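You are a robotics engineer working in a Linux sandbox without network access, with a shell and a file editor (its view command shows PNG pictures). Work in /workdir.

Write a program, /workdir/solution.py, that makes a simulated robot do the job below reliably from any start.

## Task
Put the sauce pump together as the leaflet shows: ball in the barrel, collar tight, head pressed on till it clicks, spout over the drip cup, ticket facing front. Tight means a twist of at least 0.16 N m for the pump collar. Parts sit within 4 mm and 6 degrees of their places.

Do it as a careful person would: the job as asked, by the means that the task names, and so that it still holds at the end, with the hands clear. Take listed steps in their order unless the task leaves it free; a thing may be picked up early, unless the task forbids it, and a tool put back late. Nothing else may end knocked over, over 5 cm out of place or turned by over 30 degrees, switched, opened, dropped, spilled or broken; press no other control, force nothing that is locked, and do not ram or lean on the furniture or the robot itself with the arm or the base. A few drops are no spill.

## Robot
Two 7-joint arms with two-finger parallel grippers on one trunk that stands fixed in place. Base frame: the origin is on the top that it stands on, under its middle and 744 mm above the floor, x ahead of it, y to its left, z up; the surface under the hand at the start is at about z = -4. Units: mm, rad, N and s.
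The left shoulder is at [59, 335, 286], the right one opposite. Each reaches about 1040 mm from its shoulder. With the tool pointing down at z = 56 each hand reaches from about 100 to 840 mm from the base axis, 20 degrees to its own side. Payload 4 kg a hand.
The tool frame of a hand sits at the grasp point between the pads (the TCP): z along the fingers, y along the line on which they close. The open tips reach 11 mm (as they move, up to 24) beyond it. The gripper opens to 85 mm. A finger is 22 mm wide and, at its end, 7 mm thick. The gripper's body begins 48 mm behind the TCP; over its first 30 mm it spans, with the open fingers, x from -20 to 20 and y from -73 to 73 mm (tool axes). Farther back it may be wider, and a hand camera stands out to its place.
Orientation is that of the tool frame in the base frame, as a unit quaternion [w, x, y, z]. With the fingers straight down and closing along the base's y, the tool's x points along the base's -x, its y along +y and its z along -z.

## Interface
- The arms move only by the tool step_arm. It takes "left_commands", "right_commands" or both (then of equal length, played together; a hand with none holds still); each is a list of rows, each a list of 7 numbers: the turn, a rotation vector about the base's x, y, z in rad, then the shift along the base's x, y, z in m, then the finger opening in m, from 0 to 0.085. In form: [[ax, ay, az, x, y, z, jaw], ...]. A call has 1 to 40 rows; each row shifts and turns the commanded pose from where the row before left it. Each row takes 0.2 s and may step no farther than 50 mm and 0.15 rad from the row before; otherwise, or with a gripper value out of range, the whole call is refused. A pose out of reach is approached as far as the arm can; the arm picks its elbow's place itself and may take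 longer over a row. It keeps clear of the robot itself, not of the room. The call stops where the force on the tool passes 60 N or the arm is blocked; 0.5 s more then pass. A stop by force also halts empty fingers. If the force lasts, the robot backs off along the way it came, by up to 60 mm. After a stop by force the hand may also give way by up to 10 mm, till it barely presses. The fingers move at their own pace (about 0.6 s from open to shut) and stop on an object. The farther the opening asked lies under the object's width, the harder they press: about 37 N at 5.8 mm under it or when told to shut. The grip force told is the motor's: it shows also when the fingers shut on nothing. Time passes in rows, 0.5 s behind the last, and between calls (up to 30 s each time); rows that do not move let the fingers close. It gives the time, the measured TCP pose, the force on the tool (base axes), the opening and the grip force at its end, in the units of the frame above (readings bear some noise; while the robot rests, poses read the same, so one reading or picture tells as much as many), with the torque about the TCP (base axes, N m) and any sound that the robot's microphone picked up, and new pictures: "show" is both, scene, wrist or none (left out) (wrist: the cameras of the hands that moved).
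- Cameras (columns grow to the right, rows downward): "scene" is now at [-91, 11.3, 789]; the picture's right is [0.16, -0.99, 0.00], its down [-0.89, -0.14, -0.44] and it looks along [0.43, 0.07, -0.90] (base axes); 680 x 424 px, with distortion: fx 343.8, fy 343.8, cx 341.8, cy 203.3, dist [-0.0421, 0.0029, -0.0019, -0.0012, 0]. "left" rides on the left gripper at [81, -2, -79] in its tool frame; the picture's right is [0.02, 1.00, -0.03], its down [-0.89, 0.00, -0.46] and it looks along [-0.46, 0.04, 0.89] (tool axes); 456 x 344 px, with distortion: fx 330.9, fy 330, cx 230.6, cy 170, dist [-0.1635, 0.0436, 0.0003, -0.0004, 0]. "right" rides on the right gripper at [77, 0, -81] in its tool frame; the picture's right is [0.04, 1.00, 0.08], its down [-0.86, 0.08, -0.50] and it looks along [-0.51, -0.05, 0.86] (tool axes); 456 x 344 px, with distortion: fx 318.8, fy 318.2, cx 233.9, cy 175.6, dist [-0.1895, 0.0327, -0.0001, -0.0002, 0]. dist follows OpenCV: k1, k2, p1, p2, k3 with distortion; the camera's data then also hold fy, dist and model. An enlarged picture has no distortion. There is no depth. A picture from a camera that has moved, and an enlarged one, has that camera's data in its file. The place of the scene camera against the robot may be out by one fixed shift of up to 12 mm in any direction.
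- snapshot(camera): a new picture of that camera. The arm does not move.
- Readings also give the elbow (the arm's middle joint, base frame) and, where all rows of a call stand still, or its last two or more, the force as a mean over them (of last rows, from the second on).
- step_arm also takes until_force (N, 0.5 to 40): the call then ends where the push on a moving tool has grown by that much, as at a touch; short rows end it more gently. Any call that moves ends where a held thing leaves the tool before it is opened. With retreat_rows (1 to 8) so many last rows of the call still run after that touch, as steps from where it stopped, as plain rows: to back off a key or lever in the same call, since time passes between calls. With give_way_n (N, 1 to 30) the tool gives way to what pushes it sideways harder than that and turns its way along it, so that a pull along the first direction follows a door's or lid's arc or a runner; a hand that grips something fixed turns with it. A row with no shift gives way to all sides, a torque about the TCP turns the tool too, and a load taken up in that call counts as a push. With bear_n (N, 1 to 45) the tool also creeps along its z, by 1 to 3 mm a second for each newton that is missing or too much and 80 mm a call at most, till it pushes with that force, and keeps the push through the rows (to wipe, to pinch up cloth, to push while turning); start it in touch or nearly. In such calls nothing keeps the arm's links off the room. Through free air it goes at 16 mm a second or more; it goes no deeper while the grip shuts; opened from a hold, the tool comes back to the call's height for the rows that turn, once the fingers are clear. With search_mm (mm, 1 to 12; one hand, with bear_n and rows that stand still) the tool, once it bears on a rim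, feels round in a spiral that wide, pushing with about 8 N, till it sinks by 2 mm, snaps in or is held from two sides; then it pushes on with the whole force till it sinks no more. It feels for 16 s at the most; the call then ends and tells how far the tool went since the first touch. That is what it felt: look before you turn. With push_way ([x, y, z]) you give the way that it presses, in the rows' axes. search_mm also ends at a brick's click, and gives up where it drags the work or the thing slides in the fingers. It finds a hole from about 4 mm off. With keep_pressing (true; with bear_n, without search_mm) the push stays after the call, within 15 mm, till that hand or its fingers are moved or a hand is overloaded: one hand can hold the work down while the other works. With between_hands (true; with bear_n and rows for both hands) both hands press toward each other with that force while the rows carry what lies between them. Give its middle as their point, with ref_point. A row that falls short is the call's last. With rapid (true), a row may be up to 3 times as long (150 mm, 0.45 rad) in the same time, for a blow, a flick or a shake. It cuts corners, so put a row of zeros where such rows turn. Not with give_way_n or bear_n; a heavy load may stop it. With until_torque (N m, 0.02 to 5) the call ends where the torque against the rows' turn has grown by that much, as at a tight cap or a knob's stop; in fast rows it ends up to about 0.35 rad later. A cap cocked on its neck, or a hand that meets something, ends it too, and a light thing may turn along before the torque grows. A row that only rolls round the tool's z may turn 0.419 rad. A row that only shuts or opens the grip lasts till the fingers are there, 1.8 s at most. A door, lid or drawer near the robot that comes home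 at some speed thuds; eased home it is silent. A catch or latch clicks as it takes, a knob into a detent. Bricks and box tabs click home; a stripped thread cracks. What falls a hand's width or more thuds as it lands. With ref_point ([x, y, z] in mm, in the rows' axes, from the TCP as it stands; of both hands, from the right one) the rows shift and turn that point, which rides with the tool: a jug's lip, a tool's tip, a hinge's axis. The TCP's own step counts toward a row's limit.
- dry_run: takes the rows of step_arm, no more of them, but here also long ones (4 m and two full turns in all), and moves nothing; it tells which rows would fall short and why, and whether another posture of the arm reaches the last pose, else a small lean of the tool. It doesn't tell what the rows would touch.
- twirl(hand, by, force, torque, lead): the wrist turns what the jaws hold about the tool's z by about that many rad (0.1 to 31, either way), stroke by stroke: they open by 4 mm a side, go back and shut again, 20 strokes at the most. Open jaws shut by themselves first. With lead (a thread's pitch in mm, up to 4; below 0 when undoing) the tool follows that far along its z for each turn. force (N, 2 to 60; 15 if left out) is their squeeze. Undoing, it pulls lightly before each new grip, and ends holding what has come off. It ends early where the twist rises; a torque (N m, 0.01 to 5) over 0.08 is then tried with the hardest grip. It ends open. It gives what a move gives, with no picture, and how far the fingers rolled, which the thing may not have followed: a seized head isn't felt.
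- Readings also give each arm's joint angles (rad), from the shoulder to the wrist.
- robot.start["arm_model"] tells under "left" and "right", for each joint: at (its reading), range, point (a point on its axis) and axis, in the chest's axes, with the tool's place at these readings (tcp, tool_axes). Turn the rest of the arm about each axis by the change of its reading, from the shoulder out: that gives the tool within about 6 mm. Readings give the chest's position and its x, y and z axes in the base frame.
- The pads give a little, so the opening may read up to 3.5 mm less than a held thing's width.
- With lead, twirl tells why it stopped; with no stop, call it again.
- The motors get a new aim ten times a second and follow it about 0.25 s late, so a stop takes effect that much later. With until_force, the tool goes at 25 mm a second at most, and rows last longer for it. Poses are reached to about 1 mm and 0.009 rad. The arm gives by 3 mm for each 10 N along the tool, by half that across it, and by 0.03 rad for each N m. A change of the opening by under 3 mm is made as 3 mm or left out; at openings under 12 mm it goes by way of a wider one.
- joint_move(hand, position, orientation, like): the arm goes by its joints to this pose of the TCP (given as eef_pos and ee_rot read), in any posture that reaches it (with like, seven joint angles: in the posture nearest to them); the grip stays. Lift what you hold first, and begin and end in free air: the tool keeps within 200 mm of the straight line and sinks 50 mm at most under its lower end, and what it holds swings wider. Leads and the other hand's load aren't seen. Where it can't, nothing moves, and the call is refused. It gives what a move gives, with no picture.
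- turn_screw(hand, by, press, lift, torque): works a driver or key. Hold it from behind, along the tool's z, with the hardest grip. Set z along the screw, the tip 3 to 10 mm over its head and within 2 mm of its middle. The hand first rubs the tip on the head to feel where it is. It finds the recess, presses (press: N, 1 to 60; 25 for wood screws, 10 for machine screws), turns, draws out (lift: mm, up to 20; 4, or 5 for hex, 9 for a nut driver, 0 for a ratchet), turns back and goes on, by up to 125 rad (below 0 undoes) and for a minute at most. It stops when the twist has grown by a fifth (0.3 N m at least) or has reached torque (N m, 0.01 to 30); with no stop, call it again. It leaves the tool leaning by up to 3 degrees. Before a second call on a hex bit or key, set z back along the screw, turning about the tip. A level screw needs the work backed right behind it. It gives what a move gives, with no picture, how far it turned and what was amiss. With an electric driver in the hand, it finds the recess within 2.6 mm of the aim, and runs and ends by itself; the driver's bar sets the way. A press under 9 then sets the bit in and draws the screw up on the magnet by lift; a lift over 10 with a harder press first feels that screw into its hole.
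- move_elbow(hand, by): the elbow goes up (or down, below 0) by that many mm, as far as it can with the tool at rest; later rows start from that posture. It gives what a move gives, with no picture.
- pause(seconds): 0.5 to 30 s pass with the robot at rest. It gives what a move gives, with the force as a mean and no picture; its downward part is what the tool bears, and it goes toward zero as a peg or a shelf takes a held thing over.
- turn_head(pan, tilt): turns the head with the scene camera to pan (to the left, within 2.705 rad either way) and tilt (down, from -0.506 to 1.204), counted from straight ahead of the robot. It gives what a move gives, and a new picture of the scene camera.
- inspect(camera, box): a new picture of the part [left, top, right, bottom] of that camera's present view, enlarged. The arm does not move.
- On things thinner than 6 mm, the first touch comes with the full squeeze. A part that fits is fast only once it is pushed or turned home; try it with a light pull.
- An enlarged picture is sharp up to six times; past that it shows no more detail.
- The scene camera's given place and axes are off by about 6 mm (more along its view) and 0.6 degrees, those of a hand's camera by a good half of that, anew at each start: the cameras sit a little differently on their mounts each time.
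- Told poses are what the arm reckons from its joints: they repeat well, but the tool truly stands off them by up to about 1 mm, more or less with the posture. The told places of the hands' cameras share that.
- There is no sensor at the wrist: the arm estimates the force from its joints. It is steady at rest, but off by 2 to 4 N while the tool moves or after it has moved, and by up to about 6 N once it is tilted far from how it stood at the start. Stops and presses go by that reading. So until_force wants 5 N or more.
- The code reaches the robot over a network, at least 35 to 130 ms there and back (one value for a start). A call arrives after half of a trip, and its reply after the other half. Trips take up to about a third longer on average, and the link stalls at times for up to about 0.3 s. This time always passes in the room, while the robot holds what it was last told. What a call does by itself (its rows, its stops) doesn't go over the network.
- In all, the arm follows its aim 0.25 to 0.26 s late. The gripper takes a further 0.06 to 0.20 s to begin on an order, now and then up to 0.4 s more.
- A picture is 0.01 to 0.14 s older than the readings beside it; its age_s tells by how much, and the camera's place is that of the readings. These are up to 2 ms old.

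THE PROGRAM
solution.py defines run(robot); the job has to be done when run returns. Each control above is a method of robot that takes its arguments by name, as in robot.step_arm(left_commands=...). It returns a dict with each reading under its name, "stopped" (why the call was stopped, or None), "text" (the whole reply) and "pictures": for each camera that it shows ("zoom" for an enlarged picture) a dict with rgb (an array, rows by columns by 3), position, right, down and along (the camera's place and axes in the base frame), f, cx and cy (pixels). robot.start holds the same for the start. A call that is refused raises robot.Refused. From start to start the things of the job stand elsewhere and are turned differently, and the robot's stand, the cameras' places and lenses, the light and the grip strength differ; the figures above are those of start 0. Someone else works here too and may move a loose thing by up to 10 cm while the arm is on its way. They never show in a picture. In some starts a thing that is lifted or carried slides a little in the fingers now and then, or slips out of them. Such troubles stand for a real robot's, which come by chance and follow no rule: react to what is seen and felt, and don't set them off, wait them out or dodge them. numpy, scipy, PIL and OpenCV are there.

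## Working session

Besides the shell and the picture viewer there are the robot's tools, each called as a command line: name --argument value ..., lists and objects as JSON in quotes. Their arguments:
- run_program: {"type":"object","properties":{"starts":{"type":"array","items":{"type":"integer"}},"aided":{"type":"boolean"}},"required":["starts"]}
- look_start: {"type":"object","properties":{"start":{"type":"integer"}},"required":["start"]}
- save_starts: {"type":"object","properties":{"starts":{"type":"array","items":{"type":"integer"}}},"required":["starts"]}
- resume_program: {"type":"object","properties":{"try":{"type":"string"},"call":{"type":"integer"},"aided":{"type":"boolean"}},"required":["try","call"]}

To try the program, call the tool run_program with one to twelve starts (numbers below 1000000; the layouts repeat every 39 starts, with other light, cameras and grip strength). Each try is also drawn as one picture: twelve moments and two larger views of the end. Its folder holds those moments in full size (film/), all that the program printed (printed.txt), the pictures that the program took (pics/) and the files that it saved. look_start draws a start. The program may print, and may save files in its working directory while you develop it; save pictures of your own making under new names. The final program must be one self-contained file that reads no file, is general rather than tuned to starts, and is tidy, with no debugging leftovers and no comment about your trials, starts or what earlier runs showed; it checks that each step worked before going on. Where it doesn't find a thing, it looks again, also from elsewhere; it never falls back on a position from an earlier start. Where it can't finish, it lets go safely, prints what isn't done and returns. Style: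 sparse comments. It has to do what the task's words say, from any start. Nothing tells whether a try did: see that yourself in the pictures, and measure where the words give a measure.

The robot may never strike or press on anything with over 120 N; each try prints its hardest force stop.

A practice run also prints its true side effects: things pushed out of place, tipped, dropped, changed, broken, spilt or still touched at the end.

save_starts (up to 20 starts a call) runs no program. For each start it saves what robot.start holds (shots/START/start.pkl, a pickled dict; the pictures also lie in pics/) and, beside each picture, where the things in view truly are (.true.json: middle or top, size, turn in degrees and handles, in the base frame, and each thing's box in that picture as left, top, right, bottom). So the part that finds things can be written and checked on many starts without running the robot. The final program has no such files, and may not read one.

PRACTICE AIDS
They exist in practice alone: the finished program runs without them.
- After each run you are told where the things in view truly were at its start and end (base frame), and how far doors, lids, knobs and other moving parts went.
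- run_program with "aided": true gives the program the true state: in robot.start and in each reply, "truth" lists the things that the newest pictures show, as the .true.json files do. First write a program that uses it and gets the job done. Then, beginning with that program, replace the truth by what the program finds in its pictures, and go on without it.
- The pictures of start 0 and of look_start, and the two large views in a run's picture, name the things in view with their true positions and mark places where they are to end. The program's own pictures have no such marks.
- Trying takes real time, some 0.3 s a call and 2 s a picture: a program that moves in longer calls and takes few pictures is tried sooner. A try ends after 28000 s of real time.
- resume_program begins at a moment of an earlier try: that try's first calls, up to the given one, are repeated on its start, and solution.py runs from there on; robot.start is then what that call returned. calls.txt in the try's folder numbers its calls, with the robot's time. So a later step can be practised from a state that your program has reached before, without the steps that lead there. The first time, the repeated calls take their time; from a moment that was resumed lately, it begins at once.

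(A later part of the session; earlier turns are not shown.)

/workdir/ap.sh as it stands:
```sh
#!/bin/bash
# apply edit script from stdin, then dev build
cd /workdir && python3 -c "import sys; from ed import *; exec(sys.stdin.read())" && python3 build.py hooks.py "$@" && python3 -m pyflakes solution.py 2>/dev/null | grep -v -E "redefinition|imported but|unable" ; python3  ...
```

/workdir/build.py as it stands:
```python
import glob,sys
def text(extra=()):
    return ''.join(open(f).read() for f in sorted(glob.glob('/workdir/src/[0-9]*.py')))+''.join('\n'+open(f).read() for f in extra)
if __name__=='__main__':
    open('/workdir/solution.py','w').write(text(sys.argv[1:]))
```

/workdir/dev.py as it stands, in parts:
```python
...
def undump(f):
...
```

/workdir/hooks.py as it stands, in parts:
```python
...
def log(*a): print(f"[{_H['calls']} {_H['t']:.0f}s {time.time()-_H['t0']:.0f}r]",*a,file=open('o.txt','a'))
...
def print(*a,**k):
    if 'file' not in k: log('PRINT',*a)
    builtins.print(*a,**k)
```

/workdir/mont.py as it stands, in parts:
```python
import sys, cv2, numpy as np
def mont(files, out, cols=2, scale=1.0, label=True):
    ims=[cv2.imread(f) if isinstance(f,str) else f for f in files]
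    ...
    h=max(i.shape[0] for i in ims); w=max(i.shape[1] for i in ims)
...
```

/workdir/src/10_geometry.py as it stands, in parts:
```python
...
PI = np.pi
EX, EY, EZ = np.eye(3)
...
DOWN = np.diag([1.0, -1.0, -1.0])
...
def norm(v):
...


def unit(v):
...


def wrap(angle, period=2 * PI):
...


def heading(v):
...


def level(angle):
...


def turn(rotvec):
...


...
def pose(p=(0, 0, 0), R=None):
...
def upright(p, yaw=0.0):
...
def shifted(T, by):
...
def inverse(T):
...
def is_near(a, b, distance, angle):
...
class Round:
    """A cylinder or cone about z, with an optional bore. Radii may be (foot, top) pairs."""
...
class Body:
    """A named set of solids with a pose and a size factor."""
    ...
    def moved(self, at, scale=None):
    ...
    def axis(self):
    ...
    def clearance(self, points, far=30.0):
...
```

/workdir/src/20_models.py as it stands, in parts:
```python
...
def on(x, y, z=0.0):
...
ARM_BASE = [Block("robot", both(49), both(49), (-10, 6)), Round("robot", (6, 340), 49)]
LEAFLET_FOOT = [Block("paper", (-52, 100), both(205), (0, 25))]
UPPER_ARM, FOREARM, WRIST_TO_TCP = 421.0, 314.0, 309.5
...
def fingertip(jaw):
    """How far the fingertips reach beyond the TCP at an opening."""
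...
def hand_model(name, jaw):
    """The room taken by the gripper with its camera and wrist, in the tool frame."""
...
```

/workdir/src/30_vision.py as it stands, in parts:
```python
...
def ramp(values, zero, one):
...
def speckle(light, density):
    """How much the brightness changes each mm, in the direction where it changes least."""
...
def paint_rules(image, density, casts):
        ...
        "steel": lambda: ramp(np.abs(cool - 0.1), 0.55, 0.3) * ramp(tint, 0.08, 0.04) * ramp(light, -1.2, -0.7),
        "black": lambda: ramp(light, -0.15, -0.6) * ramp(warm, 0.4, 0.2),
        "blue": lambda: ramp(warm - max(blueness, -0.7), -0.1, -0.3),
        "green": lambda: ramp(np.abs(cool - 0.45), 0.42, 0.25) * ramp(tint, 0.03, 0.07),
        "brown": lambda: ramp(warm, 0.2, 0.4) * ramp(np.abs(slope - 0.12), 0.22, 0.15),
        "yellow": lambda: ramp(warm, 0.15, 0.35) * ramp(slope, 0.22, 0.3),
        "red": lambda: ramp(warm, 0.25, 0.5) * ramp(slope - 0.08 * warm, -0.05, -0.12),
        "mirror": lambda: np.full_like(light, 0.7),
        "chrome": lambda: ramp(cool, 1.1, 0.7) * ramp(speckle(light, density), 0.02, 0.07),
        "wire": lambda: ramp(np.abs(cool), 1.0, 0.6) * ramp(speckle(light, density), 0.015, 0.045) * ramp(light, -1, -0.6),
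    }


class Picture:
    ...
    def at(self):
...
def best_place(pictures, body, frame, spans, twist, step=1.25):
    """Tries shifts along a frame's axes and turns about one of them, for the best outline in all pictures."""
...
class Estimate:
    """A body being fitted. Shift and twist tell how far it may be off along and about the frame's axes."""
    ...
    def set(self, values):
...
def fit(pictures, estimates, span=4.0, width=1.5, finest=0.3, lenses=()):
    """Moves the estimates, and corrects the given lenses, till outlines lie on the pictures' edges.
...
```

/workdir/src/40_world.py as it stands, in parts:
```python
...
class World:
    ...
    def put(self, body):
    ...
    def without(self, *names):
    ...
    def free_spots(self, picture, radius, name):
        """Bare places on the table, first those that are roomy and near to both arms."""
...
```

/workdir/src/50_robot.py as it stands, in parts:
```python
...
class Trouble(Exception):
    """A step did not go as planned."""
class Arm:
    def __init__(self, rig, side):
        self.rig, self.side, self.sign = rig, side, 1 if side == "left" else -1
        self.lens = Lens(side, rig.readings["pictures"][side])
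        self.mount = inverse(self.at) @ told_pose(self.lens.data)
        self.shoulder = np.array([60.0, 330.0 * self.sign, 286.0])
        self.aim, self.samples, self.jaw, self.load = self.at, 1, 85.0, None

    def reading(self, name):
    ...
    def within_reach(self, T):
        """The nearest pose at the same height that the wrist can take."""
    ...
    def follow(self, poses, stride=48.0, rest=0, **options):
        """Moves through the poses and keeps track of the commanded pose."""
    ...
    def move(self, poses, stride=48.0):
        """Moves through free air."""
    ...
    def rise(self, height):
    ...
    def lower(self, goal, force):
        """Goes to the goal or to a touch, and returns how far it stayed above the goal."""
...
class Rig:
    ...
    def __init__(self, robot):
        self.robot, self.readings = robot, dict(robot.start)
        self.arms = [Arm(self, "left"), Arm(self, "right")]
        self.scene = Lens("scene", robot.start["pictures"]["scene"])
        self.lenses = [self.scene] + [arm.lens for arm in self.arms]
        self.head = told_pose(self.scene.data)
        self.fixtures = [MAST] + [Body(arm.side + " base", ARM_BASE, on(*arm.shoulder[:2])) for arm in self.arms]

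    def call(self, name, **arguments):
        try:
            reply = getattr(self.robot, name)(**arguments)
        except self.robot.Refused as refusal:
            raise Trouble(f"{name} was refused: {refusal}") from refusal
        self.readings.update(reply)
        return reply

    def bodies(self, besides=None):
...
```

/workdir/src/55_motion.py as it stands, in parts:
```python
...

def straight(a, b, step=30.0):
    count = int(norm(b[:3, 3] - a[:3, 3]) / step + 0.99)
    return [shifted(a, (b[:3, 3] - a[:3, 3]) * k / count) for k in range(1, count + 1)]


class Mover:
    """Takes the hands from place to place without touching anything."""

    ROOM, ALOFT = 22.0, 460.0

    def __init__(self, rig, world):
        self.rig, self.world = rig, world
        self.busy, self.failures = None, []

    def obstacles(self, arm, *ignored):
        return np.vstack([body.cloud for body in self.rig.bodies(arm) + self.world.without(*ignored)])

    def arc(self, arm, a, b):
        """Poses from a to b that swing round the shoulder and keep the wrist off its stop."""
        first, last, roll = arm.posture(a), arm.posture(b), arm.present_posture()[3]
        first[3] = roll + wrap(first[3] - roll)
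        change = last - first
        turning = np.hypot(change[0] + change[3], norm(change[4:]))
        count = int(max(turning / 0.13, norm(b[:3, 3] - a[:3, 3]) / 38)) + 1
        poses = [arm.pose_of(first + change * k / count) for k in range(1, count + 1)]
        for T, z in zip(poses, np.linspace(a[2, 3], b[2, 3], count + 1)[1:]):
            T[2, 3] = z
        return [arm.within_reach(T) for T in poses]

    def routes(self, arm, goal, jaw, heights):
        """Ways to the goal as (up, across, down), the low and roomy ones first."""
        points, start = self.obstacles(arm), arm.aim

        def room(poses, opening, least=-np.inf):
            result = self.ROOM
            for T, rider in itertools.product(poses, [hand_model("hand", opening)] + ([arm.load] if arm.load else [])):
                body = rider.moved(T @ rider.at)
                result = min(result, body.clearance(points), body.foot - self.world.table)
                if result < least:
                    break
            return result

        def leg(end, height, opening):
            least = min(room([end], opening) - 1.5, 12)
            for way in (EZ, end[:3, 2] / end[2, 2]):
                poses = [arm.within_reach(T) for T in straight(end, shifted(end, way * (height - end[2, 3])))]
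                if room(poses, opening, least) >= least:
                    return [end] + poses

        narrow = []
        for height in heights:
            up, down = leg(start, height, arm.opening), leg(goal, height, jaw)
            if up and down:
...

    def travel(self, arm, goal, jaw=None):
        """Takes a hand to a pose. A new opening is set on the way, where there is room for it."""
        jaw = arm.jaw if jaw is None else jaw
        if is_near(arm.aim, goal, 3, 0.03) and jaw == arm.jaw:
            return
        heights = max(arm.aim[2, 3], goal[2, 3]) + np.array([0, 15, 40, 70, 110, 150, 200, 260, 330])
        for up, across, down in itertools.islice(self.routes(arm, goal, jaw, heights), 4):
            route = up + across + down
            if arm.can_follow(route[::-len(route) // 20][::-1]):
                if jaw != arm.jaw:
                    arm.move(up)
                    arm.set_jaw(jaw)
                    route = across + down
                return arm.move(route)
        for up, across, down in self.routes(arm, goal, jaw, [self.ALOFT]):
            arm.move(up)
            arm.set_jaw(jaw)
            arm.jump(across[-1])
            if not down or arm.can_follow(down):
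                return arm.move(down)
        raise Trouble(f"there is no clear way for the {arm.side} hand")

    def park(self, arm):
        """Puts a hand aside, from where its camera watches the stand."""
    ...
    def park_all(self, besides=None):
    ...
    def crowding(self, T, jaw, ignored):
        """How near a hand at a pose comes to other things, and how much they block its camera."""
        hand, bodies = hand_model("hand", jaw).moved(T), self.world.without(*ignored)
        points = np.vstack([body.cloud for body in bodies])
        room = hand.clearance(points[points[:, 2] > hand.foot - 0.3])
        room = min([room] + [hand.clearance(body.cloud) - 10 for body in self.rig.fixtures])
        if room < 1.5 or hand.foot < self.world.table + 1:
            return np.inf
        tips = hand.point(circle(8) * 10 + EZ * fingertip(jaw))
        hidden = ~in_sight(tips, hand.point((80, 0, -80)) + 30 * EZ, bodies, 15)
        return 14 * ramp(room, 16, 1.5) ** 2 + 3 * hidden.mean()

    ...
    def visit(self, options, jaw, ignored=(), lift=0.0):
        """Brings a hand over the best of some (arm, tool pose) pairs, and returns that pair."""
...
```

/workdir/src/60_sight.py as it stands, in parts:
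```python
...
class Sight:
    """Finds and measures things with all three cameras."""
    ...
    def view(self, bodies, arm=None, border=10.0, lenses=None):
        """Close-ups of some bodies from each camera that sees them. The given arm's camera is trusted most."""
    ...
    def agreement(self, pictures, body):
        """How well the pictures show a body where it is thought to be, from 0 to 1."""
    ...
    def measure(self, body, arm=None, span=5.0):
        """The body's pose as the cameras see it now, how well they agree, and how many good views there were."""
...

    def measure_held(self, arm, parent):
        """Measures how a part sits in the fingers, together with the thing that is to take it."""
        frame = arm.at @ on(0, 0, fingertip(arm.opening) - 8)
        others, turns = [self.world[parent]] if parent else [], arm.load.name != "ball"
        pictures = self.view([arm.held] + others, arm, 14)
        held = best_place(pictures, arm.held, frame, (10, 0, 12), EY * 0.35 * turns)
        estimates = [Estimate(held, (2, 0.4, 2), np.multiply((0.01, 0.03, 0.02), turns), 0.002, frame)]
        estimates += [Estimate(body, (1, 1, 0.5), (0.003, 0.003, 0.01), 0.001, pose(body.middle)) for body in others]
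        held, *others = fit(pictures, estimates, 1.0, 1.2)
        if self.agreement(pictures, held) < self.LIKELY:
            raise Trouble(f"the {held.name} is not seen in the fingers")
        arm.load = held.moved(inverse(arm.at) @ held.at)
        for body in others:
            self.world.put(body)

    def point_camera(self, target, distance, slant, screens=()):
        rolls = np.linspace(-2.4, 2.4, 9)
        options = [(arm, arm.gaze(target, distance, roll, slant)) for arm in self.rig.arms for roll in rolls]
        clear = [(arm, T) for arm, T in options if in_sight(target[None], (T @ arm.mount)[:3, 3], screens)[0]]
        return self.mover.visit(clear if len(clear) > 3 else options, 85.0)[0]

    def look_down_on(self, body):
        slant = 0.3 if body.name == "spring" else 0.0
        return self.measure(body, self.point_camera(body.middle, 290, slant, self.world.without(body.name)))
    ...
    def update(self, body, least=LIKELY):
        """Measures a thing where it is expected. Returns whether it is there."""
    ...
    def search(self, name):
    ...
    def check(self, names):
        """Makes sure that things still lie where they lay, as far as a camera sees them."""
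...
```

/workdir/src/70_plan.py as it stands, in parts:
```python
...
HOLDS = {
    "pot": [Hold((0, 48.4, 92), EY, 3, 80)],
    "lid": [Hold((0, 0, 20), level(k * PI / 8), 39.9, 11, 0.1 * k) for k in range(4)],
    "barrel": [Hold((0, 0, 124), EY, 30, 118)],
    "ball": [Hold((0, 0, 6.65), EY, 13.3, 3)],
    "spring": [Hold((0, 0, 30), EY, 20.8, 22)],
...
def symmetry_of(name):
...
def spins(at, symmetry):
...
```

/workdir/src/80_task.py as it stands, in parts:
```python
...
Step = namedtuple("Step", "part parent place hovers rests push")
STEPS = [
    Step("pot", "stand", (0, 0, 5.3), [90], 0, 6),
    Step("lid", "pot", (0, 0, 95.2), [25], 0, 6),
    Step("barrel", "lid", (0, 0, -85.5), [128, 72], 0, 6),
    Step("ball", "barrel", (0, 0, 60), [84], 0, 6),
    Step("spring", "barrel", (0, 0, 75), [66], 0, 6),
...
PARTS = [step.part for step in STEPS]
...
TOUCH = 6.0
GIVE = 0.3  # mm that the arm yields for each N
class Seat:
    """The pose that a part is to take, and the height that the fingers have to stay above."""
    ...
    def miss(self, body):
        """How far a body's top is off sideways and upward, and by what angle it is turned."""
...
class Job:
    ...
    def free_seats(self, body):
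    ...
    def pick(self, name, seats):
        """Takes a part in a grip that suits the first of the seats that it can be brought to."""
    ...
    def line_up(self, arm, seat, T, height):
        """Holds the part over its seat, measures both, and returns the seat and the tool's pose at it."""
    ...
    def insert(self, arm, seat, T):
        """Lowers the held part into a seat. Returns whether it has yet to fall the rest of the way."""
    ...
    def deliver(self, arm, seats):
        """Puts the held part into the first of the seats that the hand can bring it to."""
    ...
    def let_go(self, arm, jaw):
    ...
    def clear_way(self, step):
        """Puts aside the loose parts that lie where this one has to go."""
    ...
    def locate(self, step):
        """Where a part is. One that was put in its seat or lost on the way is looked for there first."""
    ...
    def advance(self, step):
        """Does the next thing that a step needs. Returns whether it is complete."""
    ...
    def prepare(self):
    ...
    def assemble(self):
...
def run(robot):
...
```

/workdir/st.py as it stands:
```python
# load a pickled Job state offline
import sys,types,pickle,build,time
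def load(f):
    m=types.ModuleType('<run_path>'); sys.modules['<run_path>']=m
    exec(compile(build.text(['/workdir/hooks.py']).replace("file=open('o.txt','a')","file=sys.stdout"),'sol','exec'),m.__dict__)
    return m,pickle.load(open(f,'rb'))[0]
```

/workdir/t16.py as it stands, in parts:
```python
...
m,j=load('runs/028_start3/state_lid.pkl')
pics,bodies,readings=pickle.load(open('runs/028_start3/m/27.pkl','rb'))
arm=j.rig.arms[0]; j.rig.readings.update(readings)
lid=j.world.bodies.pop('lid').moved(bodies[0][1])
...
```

View /workdir/v/a.png

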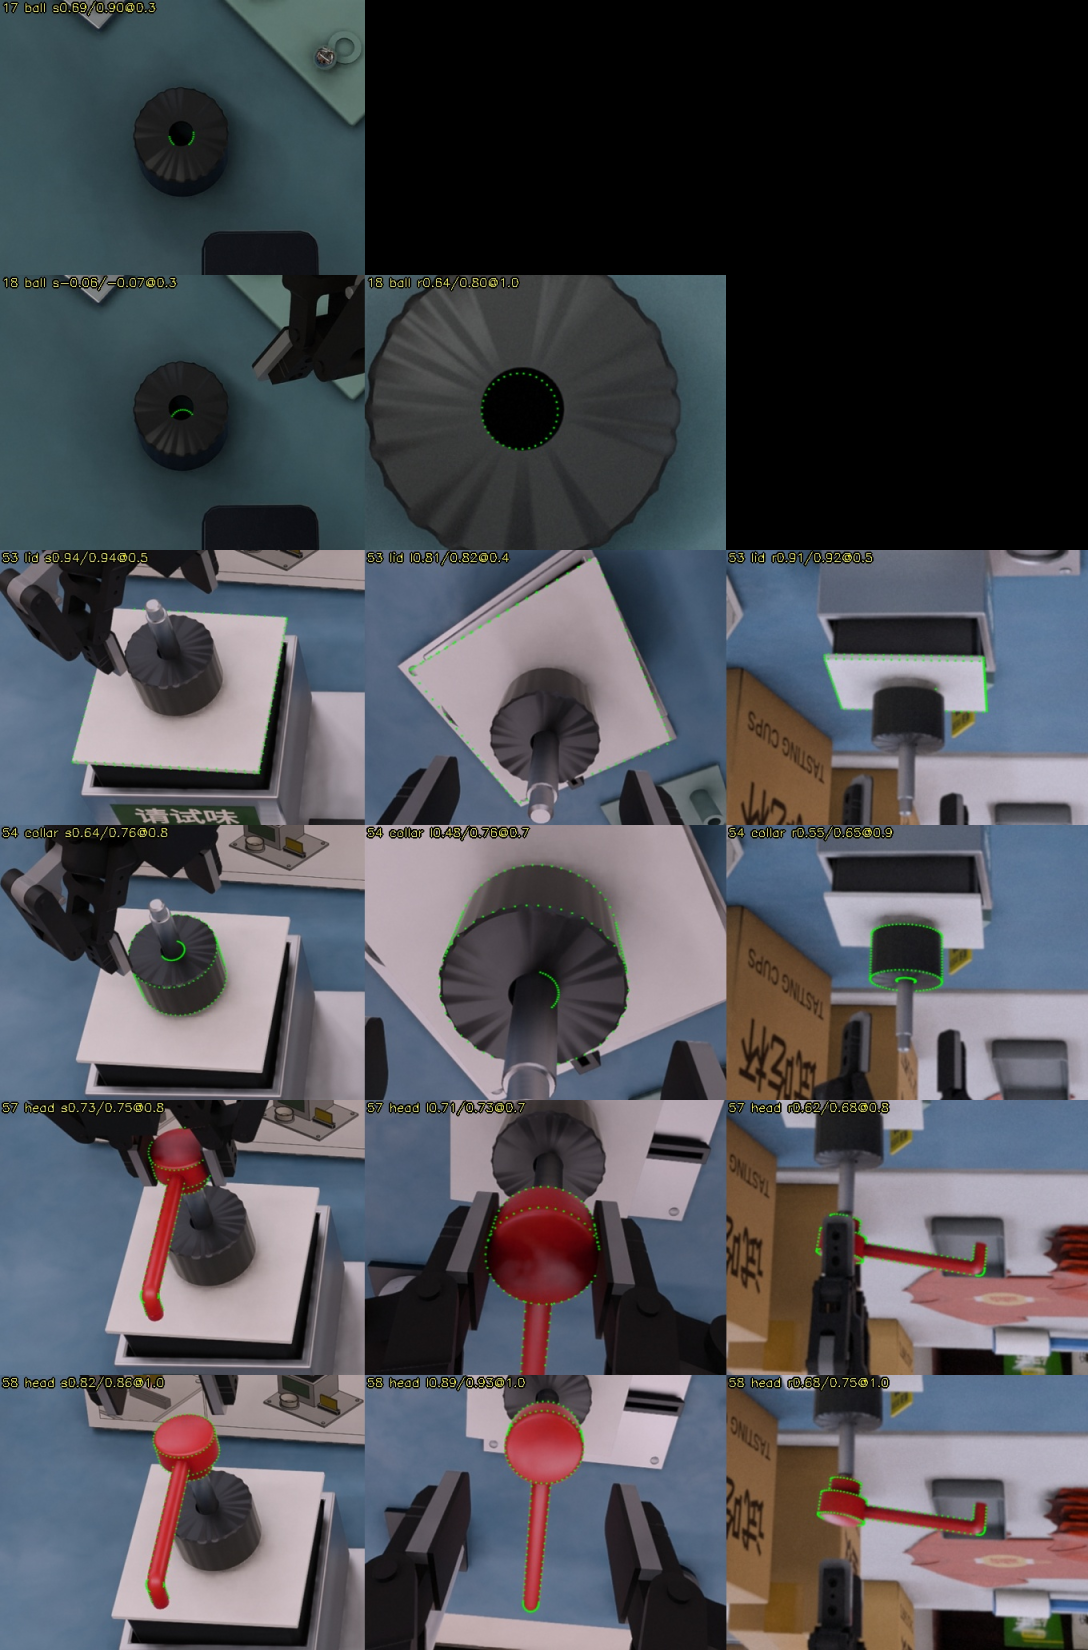

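```bash
cd /workdir && cp -r src /tmp/src_v028 && ./ap.sh <<'EOF'
cut('55','def straight(a, b, step=30.0):','class Mover:','')
sub('55','''    ROOM, ALOFT = 22.0, 460.0
''','''    ROOM, ALOFT = 22.0, 460.0
    WAYS = [EZ] + [unit(level(k * PI / 4) + slope * EZ) for slope in (1, 0) for k in range(8)]
''')
cut('55','    def obstacles(self, arm, *ignored):','    def arc(self','''    def gauge(self, arm, jaw):
        """A function that tells how much room a hand and its load have at a pose."""
        points = np.vstack([body.cloud for body in self.rig.bodies(arm) + self.world.without() + [arm.sweep]])
        riders = [hand_model("hand", jaw)] + ([arm.load] if arm.load else [])

        def room(T):
            bodies = [rider.moved(T @ rider.at) for rider in riders]
            return min(min(body.clearance(points, self.ROOM), body.foot - self.world.table) for body in bodies)

        return room

    def climb(self, arm, T, jaw, top):
        """Poses from T up to a height that edge away from whatever is near."""
        room = self.gauge(arm, jaw)
        path, here = [T], room(T)
        least = min(here - 1.5, 12)
        while T[2, 3] < top and len(path) < 50:
            stride, choices = np.clip(1.4 * here, 5, 30), []
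            for way in self.WAYS:
                step = arm.within_reach(shifted(T, way * stride))
                choices.append((room(step), step))
                if choices[-1][0] >= (self.ROOM if here > 4 or way is not EZ else least):
                    break
            here, T = max(choices, key=lambda choice: choice[0] + 0.3 * choice[1][2, 3])
            if here < least:
                break
            path.append(T)
        return path

''')
cut('55','    def routes(self, arm, goal, jaw, heights):','    def travel(self','''    def routes(self, arm, goal, jaw, heights):
        """Ways to the goal as (up, across, down), the low and roomy ones first."""
        legs = self.climb(arm, arm.aim, arm.opening, heights[-1]), self.climb(arm, goal, jaw, heights[-1])
        room, narrow = self.gauge(arm, max(arm.opening, jaw)), []
        for height in heights:
            if all(leg[-1][2, 3] >= height for leg in legs):
                up, down = (leg[:1 + sum(T[2, 3] < height for T in leg)] for leg in legs)
                across = self.arc(arm, up[-1], down[-1])
                width, route = min(map(room, up[-1:] + across)), (up[1:], across, down[-2::-1])
                if width >= self.ROOM:
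                    yield route
                elif width >= 5:
                    narrow.append((width, route))
        yield from (route for _, route in sorted(narrow, key=lambda entry: -entry[0]))

''')
sub('55','''        """How near a hand at a pose comes to other things, and how much they block its camera."""
        hand, bodies = hand_model("hand", jaw).moved(T), self.world.without(*ignored)
        points = np.vstack([body.cloud for body in bodies])
        room = hand.clearance(points[points[:, 2] > hand.foot - 0.3])
''','''        """How near a hand comes to other things at a pose or a little above, and how much they block its camera."""
        hand, bodies = hand_model("hand", jaw).moved(T), self.world.without(*ignored)
        points = np.vstack([body.cloud for body in bodies] + [body.cloud - 25 * EZ for body in bodies if body.name == "head"])
        room = hand.clearance(points[points[:, 2] > hand.foot - 0.3], 16)
''')
sub('20','LEAFLET_FOOT =','ARM_SWEEP = [Round("robot", (200, 520), (65, 120))]\nLEAFLET_FOOT =')
sub('50','''        self.aim, self.samples, self.jaw, self.load = self.at, 1, 85.0, None
''','''        self.sweep = Body(side + " upper arm", ARM_SWEEP, on(*self.shoulder[:2]))
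        self.aim, self.samples, self.jaw, self.load = self.at, 1, 85.0, None
''')
sub('50','''        self.robot, self.readings = robot, dict(robot.start)
''','''        self.robot, self.readings, self.sounds = robot, dict(robot.start), ""
''')
sub('50','''        self.readings.update(reply)
''','''        self.readings.update(reply)
        self.sounds += str(reply.get("heard") or "")
''')
sub('30','''ramp(speckle(light, density), 0.02, 0.07),''','''ramp(speckle(light, density), 0.02, 0.07) * ramp(light, -1.4, -0.9),''')
cut('60','    def measure_held(self, arm, parent):','    def point_camera','''    def measure_held(self, arm, parent):
        """Measures how a part sits in the fingers, together with the thing that is to take it."""
        frame = arm.at @ on(0, 0, fingertip(arm.opening) - 8)
        others, turns = [self.world[parent]] if parent else [], arm.load.name != "ball"
        best, found = self.LIKELY, None
        for span, twist in ((11, 0.35), (22, 1.3)):
            pictures = self.view([arm.held] + others, arm, 40 * twist)
            held = best_place(pictures, arm.held, frame, (span, 0, span), EY * twist * turns, span / 9)
            estimates = [Estimate(held, (2, 0.4, 2), np.multiply((0.01, 0.03, 0.02), turns), 0.002, frame)]
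            estimates += [Estimate(body, (1, 1, 0.3), (0.003, 0.003, 0.01), 0.001, pose(body.middle)) for body in others]
            bodies = fit(pictures, estimates, span / 11, span / 9)
            score = self.agreement(pictures, bodies[0])
            if score > best:
                best, found = score + 0.08, bodies
            if best > self.SURE:
                break
        if not found:
            raise Trouble(f"the {arm.load.name} is not seen in the fingers")
        arm.load = found[0].moved(inverse(arm.at) @ found[0].at)
        for body in found[1:]:
            self.world.put(body)

''')
EOF
sed -n 300,376p src/10_geometry.py; grep -h "heard: [a-z]" runs/02*/o.txt | sed 's/.*heard://' | sort | uniq -c; sed -n 98,112p src/60_sight.py
```

```text
    @cached_property
    def corners(self):
        return self.point(self.hull)

    @cached_property
    def middle(self):
        return self.point((self.hull.min(0) + self.hull.max(0)) / 2)

    @cached_property
    def reach(self):
        return norm(self.corners - self.middle).max()

    @property
    def height(self):
        return self.hull[:, 2].max() * self.scale

    @property
    def foot(self):
        return self.corners[:, 2].min()

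    @property
    def top(self):
        return self.corners[:, 2].max()

    @cached_property
    def cloud(self):
        return self.skin(16 if self.solids[0].paint in ("robot", "brown", "paper") else 5)

    def point(self, local):
        return apply(self.at, np.multiply(local, self.scale))

    def local(self, points):
        return apply(inverse(self.at), points) / self.scale

    def _by_solid(self, points):
        local = self.local(points)
        return [(s, local if s.at is HERE else apply(inverse(s.at), local)) for s in self.solids]

    def edges(self, eye):
        points, ways = [], []
        for solid, local in self._by_solid(eye):
            p, w = solid.edges(local)
            if p:
                points.append(self.point(apply(solid.at, np.vstack(p))))
                ways.append(np.vstack(w) @ (self.at @ solid.at)[:3, :3].T)
        return np.vstack(points), np.vstack(ways)

    def hits(self, eye, ways):
        """Ray lengths to each solid, one row a solid."""
        return self.scale * np.array([s.hit(local, ways @ (self.at @ s.at)[:3, :3]) for s, local in self._by_solid(eye)])

    def distance(self, points):
        return self.scale * np.min([s.distance(local) for s, local in self._by_solid(points)], 0)

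    def clearance(self, points, far=30.0):
        local = self.local(points)
        near = np.all((local > self.hull.min(0) - far) & (local < self.hull.max(0) + far), 1)
        return min(self.distance(points[near]).min(), far) if near.any() else far

    def skin(self, gap):
        return self.point(np.vstack([apply(s.at, s.skin(gap)) for s in self.solids]))


def ray_lengths(bodies, eye, ways):
    lengths = np.full(len(ways), np.inf)
    for body in bodies:
        toward = body.middle - eye
        near = toward @ toward - (ways @ toward) ** 2 < 1.2 * body.reach ** 2
        if near.any():
            lengths[near] = np.minimum(lengths[near], body.hits(eye, ways[near]).min(0))
    return lengths


def in_sight(points, eye, bodies, slack=1.0):
    return ray_lengths(bodies, eye, unit(points - eye)) > norm(points - eye) - slack


      6  snap
        for body in found[1:]:
            self.world.put(body)

    def point_camera(self, target, distance, slant, screens=()):
        rolls = np.linspace(-2.4, 2.4, 9)
        options = [(arm, arm.gaze(target, distance, roll, slant)) for arm in self.rig.arms for roll in rolls]
        clear = [(arm, T) for arm, T in options if in_sight(target[None], (T @ arm.mount)[:3, 3], screens)[0]]
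        return self.mover.visit(clear if len(clear) > 3 else options, 85.0)[0]

    def look_down_on(self, body):
        slant = 0.3 if body.name == "spring" else 0.0
        return self.measure(body, self.point_camera(body.middle, 290, slant, self.world.without(body.name)))

    def contents(self, barrel):
        """Which parts lie in the barrel. Seen from above, they show light against its dark floor."""
```

```bash
cd /workdir && ./ap.sh <<'EOF'
sub('80','''(0, 0, 17.2), [86], 8, 6)''','''(0, 0, 17.2), [86], 14, 6)''')
sub('80','''(0, 0, 57.2), [21], 1, 36)''','''(0, 0, 57.2), [21], 4.5, 36)''')
sub('80','''(-95, 0, 5.3), [18], 0, 6)''','''(-95, 0, 5.3), [15], 0, 6)''')
sub('80','''        self.done, self.homes, self.pressed, self.tight = [], {}, set(), False
''','''        self.done, self.homes, self.fastened = [], {}, set()
''')
cut('80','    def free_seats(self, body):','    def pick(self','''    def free_seats(self, body):
        spots = self.world.free_spots(self.sight.overview, norm(body.hull[:, :2]).max() + 30, body.name)
        return [self.loose_seat(body.name, pose(spot)) for spot in spots]

    def loose_seat(self, name, at):
        return Seat(Step(name, None, None, [50], 0, TOUCH), at, symmetry_of(name), self.world.table)

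''')
sub('80','''            self.sight.measure_held(arm, seat.step.parent)
''','''            before = arm.load.at
            self.sight.measure_held(arm, seat.step.parent)
            if not is_near(arm.load.at, before, 40, 0.2):
                raise Trouble(f"the {arm.load.name} has turned in the fingers")
''')
cut('80','    def insert(self, arm, seat, T):','    def deliver(self','''    def insert(self, arm, seat, T):
        """Lowers the held part into a seat. Returns whether it has yet to fall the rest of the way."""
        step = seat.step
        for attempt in range(3):
            for height in step.hovers[-1:] if attempt else step.hovers:
                seat, T = self.line_up(arm, seat, T, height)
            falls, self.rig.sounds = seat.miss(arm.load.moved(T @ arm.load.at))[1] > 1, ""
            bottom = T if falls else shifted(T, -EZ * (2 + GIVE * step.push))
            arm.lower(bottom, step.push)
            if attempt and (arm.at - T)[2, 3] > step.rests + 2:
                arm.follow([], rest=2, bear_n=min(step.push + 4 * attempt, 45), search_mm=3, push_way=[0, 0, -1])
                arm.lower(shifted(arm.aim, EZ * (bottom - arm.aim)[2, 3]), step.push)
            gap = (arm.at - T)[2, 3]
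            if step.push > TOUCH:
                arm.move([arm.at], stride=15)
                with suppress(Trouble):
                    self.sight.measure_held(arm, None)
                gap = seat.miss(arm.held)[1]
            if self.heard_click():
                self.fastened.add(step.part)
            if gap <= step.rests + 2 or step.part in self.fastened:
                return falls
            arm.rise(8)
        raise Trouble(f"the {step.part} does not go in")

    def heard_click(self):
        return "snap" in self.rig.sounds or "click" in self.rig.sounds

''')
sub('80','GIVE = 0.3  # mm that the arm yields for each N','GIVE = 0.45  # mm that the arm and the grip may yield for each N')
cut('80','    def let_go(self, arm, jaw):','    def clear_way(self','''    def let_go(self, arm, jaw):
        body, arm.load = arm.held, None
        self.world.put(body)
        arm.set_jaw(jaw)
        arm.draw_back(max(body.top + 20 - arm.bodies()[0].foot, 20))
        return body

    def put_back(self, arm):
        """Returns a held part to where it stood, or else lowers it onto a free place by touch."""
        body = arm.load
        with suppress(Trouble):
            self.deliver(arm, [self.loose_seat(body.name, self.homes[body.name].at)])
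        if arm.load:
            with suppress(Trouble):
                poses = [at @ pose(60 * EZ, arm.aim[:3, :3]) for seat in self.free_seats(body) for at in spins(seat.at, 8)]
                self.mover.visit([(arm, T) for T in poses], arm.jaw, lift=2 * body.reach)
            arm.lower(shifted(arm.aim, EZ * (self.world.table + 3 - arm.bodies()[0].foot)), TOUCH)
            self.let_go(arm, min(arm.opening + 14, 85))

    def from_above(self, at, symmetry, opening, jaw, ignored, lift):
        """Brings a hand straight over a pose. Returns it and the tool pose that puts its fingertips there."""
        poses = [spin @ pose(EZ * fingertip(opening), DOWN) for spin in spins(at, symmetry)]
        return self.mover.visit(list(itertools.product(self.rig.arms, poses)), jaw, ignored, lift)

    def straddle(self, body, at):
        """Sets the open fingers round a part of the pump that is to be turned about an upright pose."""
        hold = HOLDS[body.name][0]
        width, tips = hold.width * body.scale, shifted(at, EZ * hold.floor * body.scale)
        arm, T = self.from_above(tips, 2 * symmetry_of(body.name), width, width + 16, [body.name, "plunger"], 35)
        if arm.lower(T, TOUCH + 2) > 2:
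            arm.rise(35)
            raise Trouble(f"the fingers met something on their way to the {body.name}")
        return arm, width

    def tighten(self, collar):
        arm, _ = self.straddle(collar, pose(collar.origin))
        reply = self.rig.call("twirl", hand=arm.side, by=24, force=25, torque=0.4, lead=4)
        arm.aim, arm.samples, arm.jaw = arm.at, 1, min(arm.opening, 85.0)
        if "rose to the torque" in reply["text"]:
            self.fastened.add("collar")
        arm.rise(40)
        self.follow_pump()

    def follow_pump(self):
        """Measures the pump again after it has shifted within the play of its well."""
        before = self.world["lid"]
        after, score, _ = self.sight.measure(before, self.mover.busy, rise=0)
        change = upright(after.origin * (1, 1, 0), after.yaw) @ inverse(upright(before.origin * (1, 1, 0), before.yaw))
        for name in PARTS[:PARTS.index("collar")] if score > Sight.LIKELY else ():
            self.world.put(self.world[name].moved(change @ self.world[name].at))

    def press(self, body, seat):
        """Presses a part home from the top with shut fingertips."""
        arm, T = self.from_above(shifted(seat.at, EZ * (body.top - seat.at[2, 3])), 0, 0, 0, [body.name], 20)
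        arm.lower(shifted(T, -8 * EZ), TOUCH)
        self.rig.sounds = ""
        for force in (20, 32, 45):
            if not self.heard_click():
                arm.follow([], rest=8, bear_n=force)
        self.fastened.add(body.name)
        arm.move([shifted(T, 25 * EZ)], stride=15)
        arm.set_jaw(60)

    def swivel(self, head, angle):
        arm, width = self.straddle(head, upright(head.origin, head.yaw))
        arm.set_jaw(width - 3)
        arm.move([pose(arm.aim[:3, 3], turn(EZ * angle) @ arm.aim[:3, :3])])
        arm.set_jaw(width + 16)
        arm.rise(40)

''')
cut('80','    def advance(self, step):','    def prepare(self','''    def advance(self, step):
        """Does the next thing that a step needs. Returns whether it is complete."""
        name = step.part
        for arm in self.rig.arms:
            if arm.load:
                self.deliver(arm, [self.seat(step)] * (arm.load.name == name) + self.free_seats(arm.load))
        body, seat = self.locate(step), self.seat(step)
        aside, above, angle = seat.miss(body)
        log('miss',name,round(aside,1),round(above,1),round(np.degrees(angle),1))
        swing = wrap(heading(seat.at[:3, 0]) - body.yaw)
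        caught = step.rests and aside < 12 and -12 < above < step.rests + 3
        if not caught and (aside > 3.5 or angle > 0.075 or abs(above) > 3.5):
            self.sight.check([part for part in PARTS if part != name and part not in self.done])
            self.clear_way(step)
            seats = [seat] + self.free_seats(body)
            self.deliver(self.pick(name, seats), seats)
        elif name == "collar" and (above > 3 or name not in self.fastened):
            self.tighten(body)
        elif caught and (above > 4 if name in self.fastened else above > 2.5 or name == "head"):
            self.press(body, seat)
        elif name == "head" and abs(swing) > 0.05:
            self.swivel(body, swing)
        else:
            self.world.put(body.moved(shifted(body.at, -above * EZ)))
            return True
        return False

    def install(self, step):
        troubles = 0
        for _ in range(12):
            try:
                if self.advance(step):
                    return
            except Trouble as trouble:
                print(f"Trouble with the {step.part}: {trouble}.")
                troubles += 1
                self.check_grip(give_up=troubles % 3 == 0)
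                if troubles == 6:
                    break
        raise Trouble(f"the {step.part} could not be put in its place")

    def check_grip(self, give_up):
        for arm in self.rig.arms:
            if arm.load:
                arm.set_jaw(arm.jaw)
                if not arm.is_gripping:
                    arm.load = None
                elif give_up:
                    with suppress(Trouble):
                        self.put_back(arm)

''')
cut('80','    def assemble(self):','def run(robot)','''    def assemble(self):
        for step in STEPS[len(self.done):]:
            self.install(step)
            self.done.append(step.part)
        for step in reversed(STEPS[PARTS.index("head"):]):
            self.mover.park_all()
            self.done.remove(step.part)
            self.install(step)
            self.done.append(step.part)

    def finish(self):
        """Sets down whatever a hand still holds and takes both hands away."""
        with suppress(Trouble):
            self.check_grip(give_up=True)
        for arm in self.rig.arms:
            with suppress(Trouble):
                self.mover.park(arm)


''')
sub('80','''Not done: {', '.join(PARTS[len(job.done):])}.")''','''Not done: {', '.join(part for part in PARTS if part not in job.done)}.")''')
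sub('50','''    def set_jaw(self, jaw):''','''    def draw_back(self, height):
        """Rises by a height along the tool's own axis."""
        self.move([self.within_reach(shifted(self.aim, height * self.aim[:3, 2] / self.aim[2, 2]))], stride=15)

    def set_jaw(self, jaw):''')
sub('60','''def measure(self, body, arm=None, span=5.0):''','''def measure(self, body, arm=None, span=5.0, rise=9.0):''')
sub('60','''        body = body.moved(shifted(body.at, -gap * rests * EZ))
''','''        body, rise = body.moved(shifted(body.at, -gap * rests * EZ)), 0 if rests else rise
''')
sub('60','(span, span, 0 if rests else 9)','(span, span, rise)')
sub('60','(2, 2, 0.3 if rests else 2)','(2, 2, 2 if rise else 0.3)')
EOF
grep -n "def swing" src/*.py; cat > t17.py <<'EOF'
import glob,pickle,re
from dev import *
for d in sorted(glob.glob('runs/02[68]*')):
    for l in open(d+'/o.txt'):
        g=re.search(r' m(\d+) ball ([-0-9.]+).*err (.*)',l)
        if g:
            pics,bodies,*_=undump(f'{d}/m/{g[1]}.pkl')
            if pics: print(d[5:],g[1],g[2],'->',round(float(Sight.agreement(None,pics,bodies[0])),2),g[3])
EOF
cat dev.py | tail -25; python3 t17.py
```

```text
src/10_geometry.py:53:def swing(a, b):
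for _f in sorted(_g.glob('/workdir/src/[0-9]*.py')): exec(compile(open(_f).read(),_f,'exec'))
import pickle,time,json,os,glob
from mont import mont
np.set_printoptions(precision=2,suppress=True,linewidth=170)
def overlay(pic,bodies,text='',k=1,col=(0,255,0)):
    im=cv2.cvtColor(np.clip(pic.image,0,255).astype(np.uint8),cv2.COLOR_RGB2BGR)
    im=cv2.resize(im,None,fx=k,fy=k,interpolation=cv2.INTER_CUBIC if k>=1 else cv2.INTER_AREA)
    for b in bodies:
        _,px,n=pic.outline(b)
        for p,q in zip((px+0.5)*k-0.5,n):
            t=np.array([q[1],-q[0]])*1.2
            cv2.line(im,tuple(np.round((p-t)*16).astype(int).tolist()),tuple(np.round((p+t)*16).astype(int).tolist()),col,1,cv2.LINE_8,4)
    cv2.putText(im,text,(2,12),0,0.45,(0,0,0),3);cv2.putText(im,text,(2,12),0,0.45,(0,255,255),1)
    return im
class _L: pass
def undump(f):
    P,B,R=pickle.load(open(f,'rb')); L={}; out=[]
    def mk(n,at,sc):
        if n in SHAPES: return Body(n,SHAPES[n],at,sc)
        if n.endswith('hand'): return hand_model(n,R[n.split()[0]+'_opening']).moved(at)
    for d in P:
        p=Picture.__new__(Picture); p.__dict__.update(d); p._maps={}; p.image=cv2.imdecode(d['image'],1).astype(np.float32)
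        l=L.setdefault(d['lens'][0],_L()); l.name,l.fix=d['lens']; l.casts=[]; p.lens=l
        p.screens=[b for b in (mk(*s) for s in d['screens']) if b]; p.robot=[b for b in p.screens if 'hand' in b.name]; out.append(p)
    return out,[mk(*b) for b in B],R,list(L.values())
026_start1 16 0.67 -> 0.67 [0.2 0.7 0.2]
026_start1 28 0.86 -> 0.0 [ -5.  237.8  81.3]
026_start1 29 0.63 -> 0.61 [-0.1  0.3  0.6]
026_start1 30 0.61 -> 0.31 [-0.3 -0.4  0.2]
026_start1 31 0.84 -> 0.84 [ 0. -0.  2.]
026_start2 16 0.56 -> 0.56 [ 0.4 -0.9  1.2]
026_start2 17 0.28 -> 0.14 [-172.   192.8   -3.9]
026_start2 29 0.89 -> 0.0 [ 26.7 243.4  76.4]
026_start2 30 0.64 -> 0.6 [ 0.4 -0.2  0.8]
026_start2 31 0.64 -> 0.33 [0.8 0.3 0.6]
026_start2 32 0.88 -> 0.88 [-0.7 -0.2  2. ]
026_start3 19 0.54 -> 0.54 [ 0.   0.4 -1.6]
026_start3 20 0.00 -> 0.03 [305.8 510.7  -6.5]
026_start3 37 0.90 -> 0.0 [ 65.1 310.8  74.2]
026_start3 38 0.59 -> 0.57 [ 0.4 -0.  -0.1]
026_start3 39 0.73 -> 0.32 [0.6 0.7 0.8]
026_start3 40 0.87 -> 0.87 [-0.8 -0.   2.8]
026_start4 14 0.34 -> 0.23 [148.5 182.7  -4.9]
026_start4 15 0.13 -> 0.08 [147.8 183.6  -4.9]
026_start4 16 0.54 -> 0.54 [ 1.2 -0.5 -1.3]
026_start4 29 0.91 -> 0.0 [ 38.3 227.5  74.6]
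026_start4 30 0.64 -> 0.61 [ 1.1 -0.7  0. ]
026_start4 31 0.52 -> 0.31 [ 0.5 -3.1 -1.7]
026_start4 32 0.86 -> 0.86 [ 0.5 -0.4  1.3]
026_start5 14 0.57 -> 0.57 [ 0.2 -0.5 -0.4]
026_start5 29 0.82 -> 0.0 [ -4.2 258.5  77.2]
026_start5 30 0.50 -> 0.47 [ 0.5  0.3 -0.2]
026_start5 31 0.59 -> 0.2 [-0.7  0.8 -0.8]
026_start5 32 0.70 -> 0.25 [0.8 0.1 1.5]
026_start5 33 0.66 -> 0.24 [0.6 0.4 1.1]
026_start5 34 0.84 -> 0.83 [0.1 0.  2.4]
026_start7 19 0.49 -> 0.49 [ 0.5  0.3 -2.5]
028_start2 15 0.60 -> 0.6 [ 0.3 -0.8  1.5]
028_start2 16 0.31 -> 0.18 [-171.7  192.7   -3.9]
028_start2 28 0.65 -> 0.62 [ 0.5 -0.3  0.7]
028_start2 29 0.63 -> 0.34 [0.8 0.  0.6]
028_start3 17 0.60 -> 0.6 [-1.   0.1  1. ]
028_start3 18 0.00 -> 0.0 [-128.9   14.5   -6.6]
028_start4 13 0.28 -> 0.22 [ 80.2 -48.3  -1.6]
028_start4 14 0.37 -> 0.24 [147.7 184.3  -0.6]
028_start4 15 0.14 -> 0.09 [146.4 187.5   9.2]
028_start4 16 0.53 -> 0.53 [ 0.3 -0.8  1. ]
028_start4 29 0.64 -> 0.62 [ 1.1 -0.6  0.1]
028_start4 30 0.59 -> 0.33 [ 0.3 -0.7 -0.1]
028_start5 14 0.57 -> 0.57 [-0.2 -0.1  0.6]
028_start5 26 0.53 -> 0.48 [0.1 0.3 0.1]
028_start5 27 0.67 -> 0.28 [-0.1 -1.   0.5]
028_start6 17 0.69 -> 0.02 [-42.   80.   -5.1]
028_start6 18 0.59 -> 0.0 [-48.9  79.2  -5.1]
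028_start6 19 0.31 -> 0.31 [178.7 239.3  -2.7]
028_start6 20 0.55 -> 0.55 [-0.6 -0.7 -0.5]
028_start7 13 0.47 -> 0.47 [-0.6 -0.4 -0.6]
028_start7 35 0.60 -> 0.58 [-0.   0.3 -1.2]
028_start7 36 0.67 -> 0.29 [-0.5  1.5 -1.5]
```

```bash
cd /workdir && ./ap.sh <<'EOF'
sub('30',''' * ramp(light, -1.4, -0.9),''',''',''')
sub('20','''               Round("black", (26, 30.3), 25.2, 6.7, rims=(1,))],''','''               Round("black", (25, 26), 20, rims=(), sides=False),
               Round("black", (26, 30.3), 25.2, 6.7, rims=(1,))],''')
sub('80','swing = wrap(','askew = wrap(')
sub('80','abs(swing) > 0.05','abs(askew) > 0.05')
sub('80','self.swivel(body, swing)','self.swivel(body, askew)')
EOF
python3 t17.py | grep 028_start6; cat > t16b.py <<'EOF'
exec(open('t16.py').read().replace("arm=j.rig.arms[0];","arm=j.rig.arms[0]; arm.sweep=m.Body('s',m.ARM_SWEEP,m.on(*arm.shoulder[:2])); t0=time.time();")+"\nP(time.time()-t0)")
EOF
python3 t16b.py
```

```text
028_start6 17 0.69 -> 0.0 [-42.   80.   -5.1]
028_start6 18 0.59 -> 0.0 [-48.9  79.2  -5.1]
028_start6 19 0.31 -> 0.31 [178.7 239.3  -2.7]
028_start6 20 0.55 -> 0.55 [-0.6 -0.7 -0.5]
[166. 414.  71.] 269 (np.float64(12.8), 'left base') 58
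[175. 423.  84.] 285 (np.float64(23.7), 'left base') 71
[175. 423. 114.] 295 (np.float64(23.7), 'left base') 71
[175. 423. 144.] 307 (np.float64(23.8), 'left base') 71
[175. 423. 174.] 322 (np.float64(24.0), 'left base') 71
[175. 423. 204.] 339 (np.float64(24.3), 'left base') 71
[199. 400. 201.] 344 (30.0, 'ball') 79
[222. 374. 198.] 349 (30.0, 'ball') 97
[242. 346. 196.] 355 (30.0, 'ball') 121
[259. 314. 193.] 360 (30.0, 'ball') 144
[273. 281. 191.] 366 (30.0, 'ball') 162
[284. 245. 188.] 371 (30.0, 'ball') 176
[291. 207. 186.] 377 (30.0, 'ball') 192
[294. 169. 183.] 383 (30.0, 'ball') 211
[294. 169. 159.] 372 (np.float64(17.6), 'pot') 211
[1.623, -1.274, 1.546, 2.475, 0.941, 1.408, -1.407] [1.004, 0.483, 1.052, 2.142, -0.71, 1.236, -0.255]
0.14728665351867676
```

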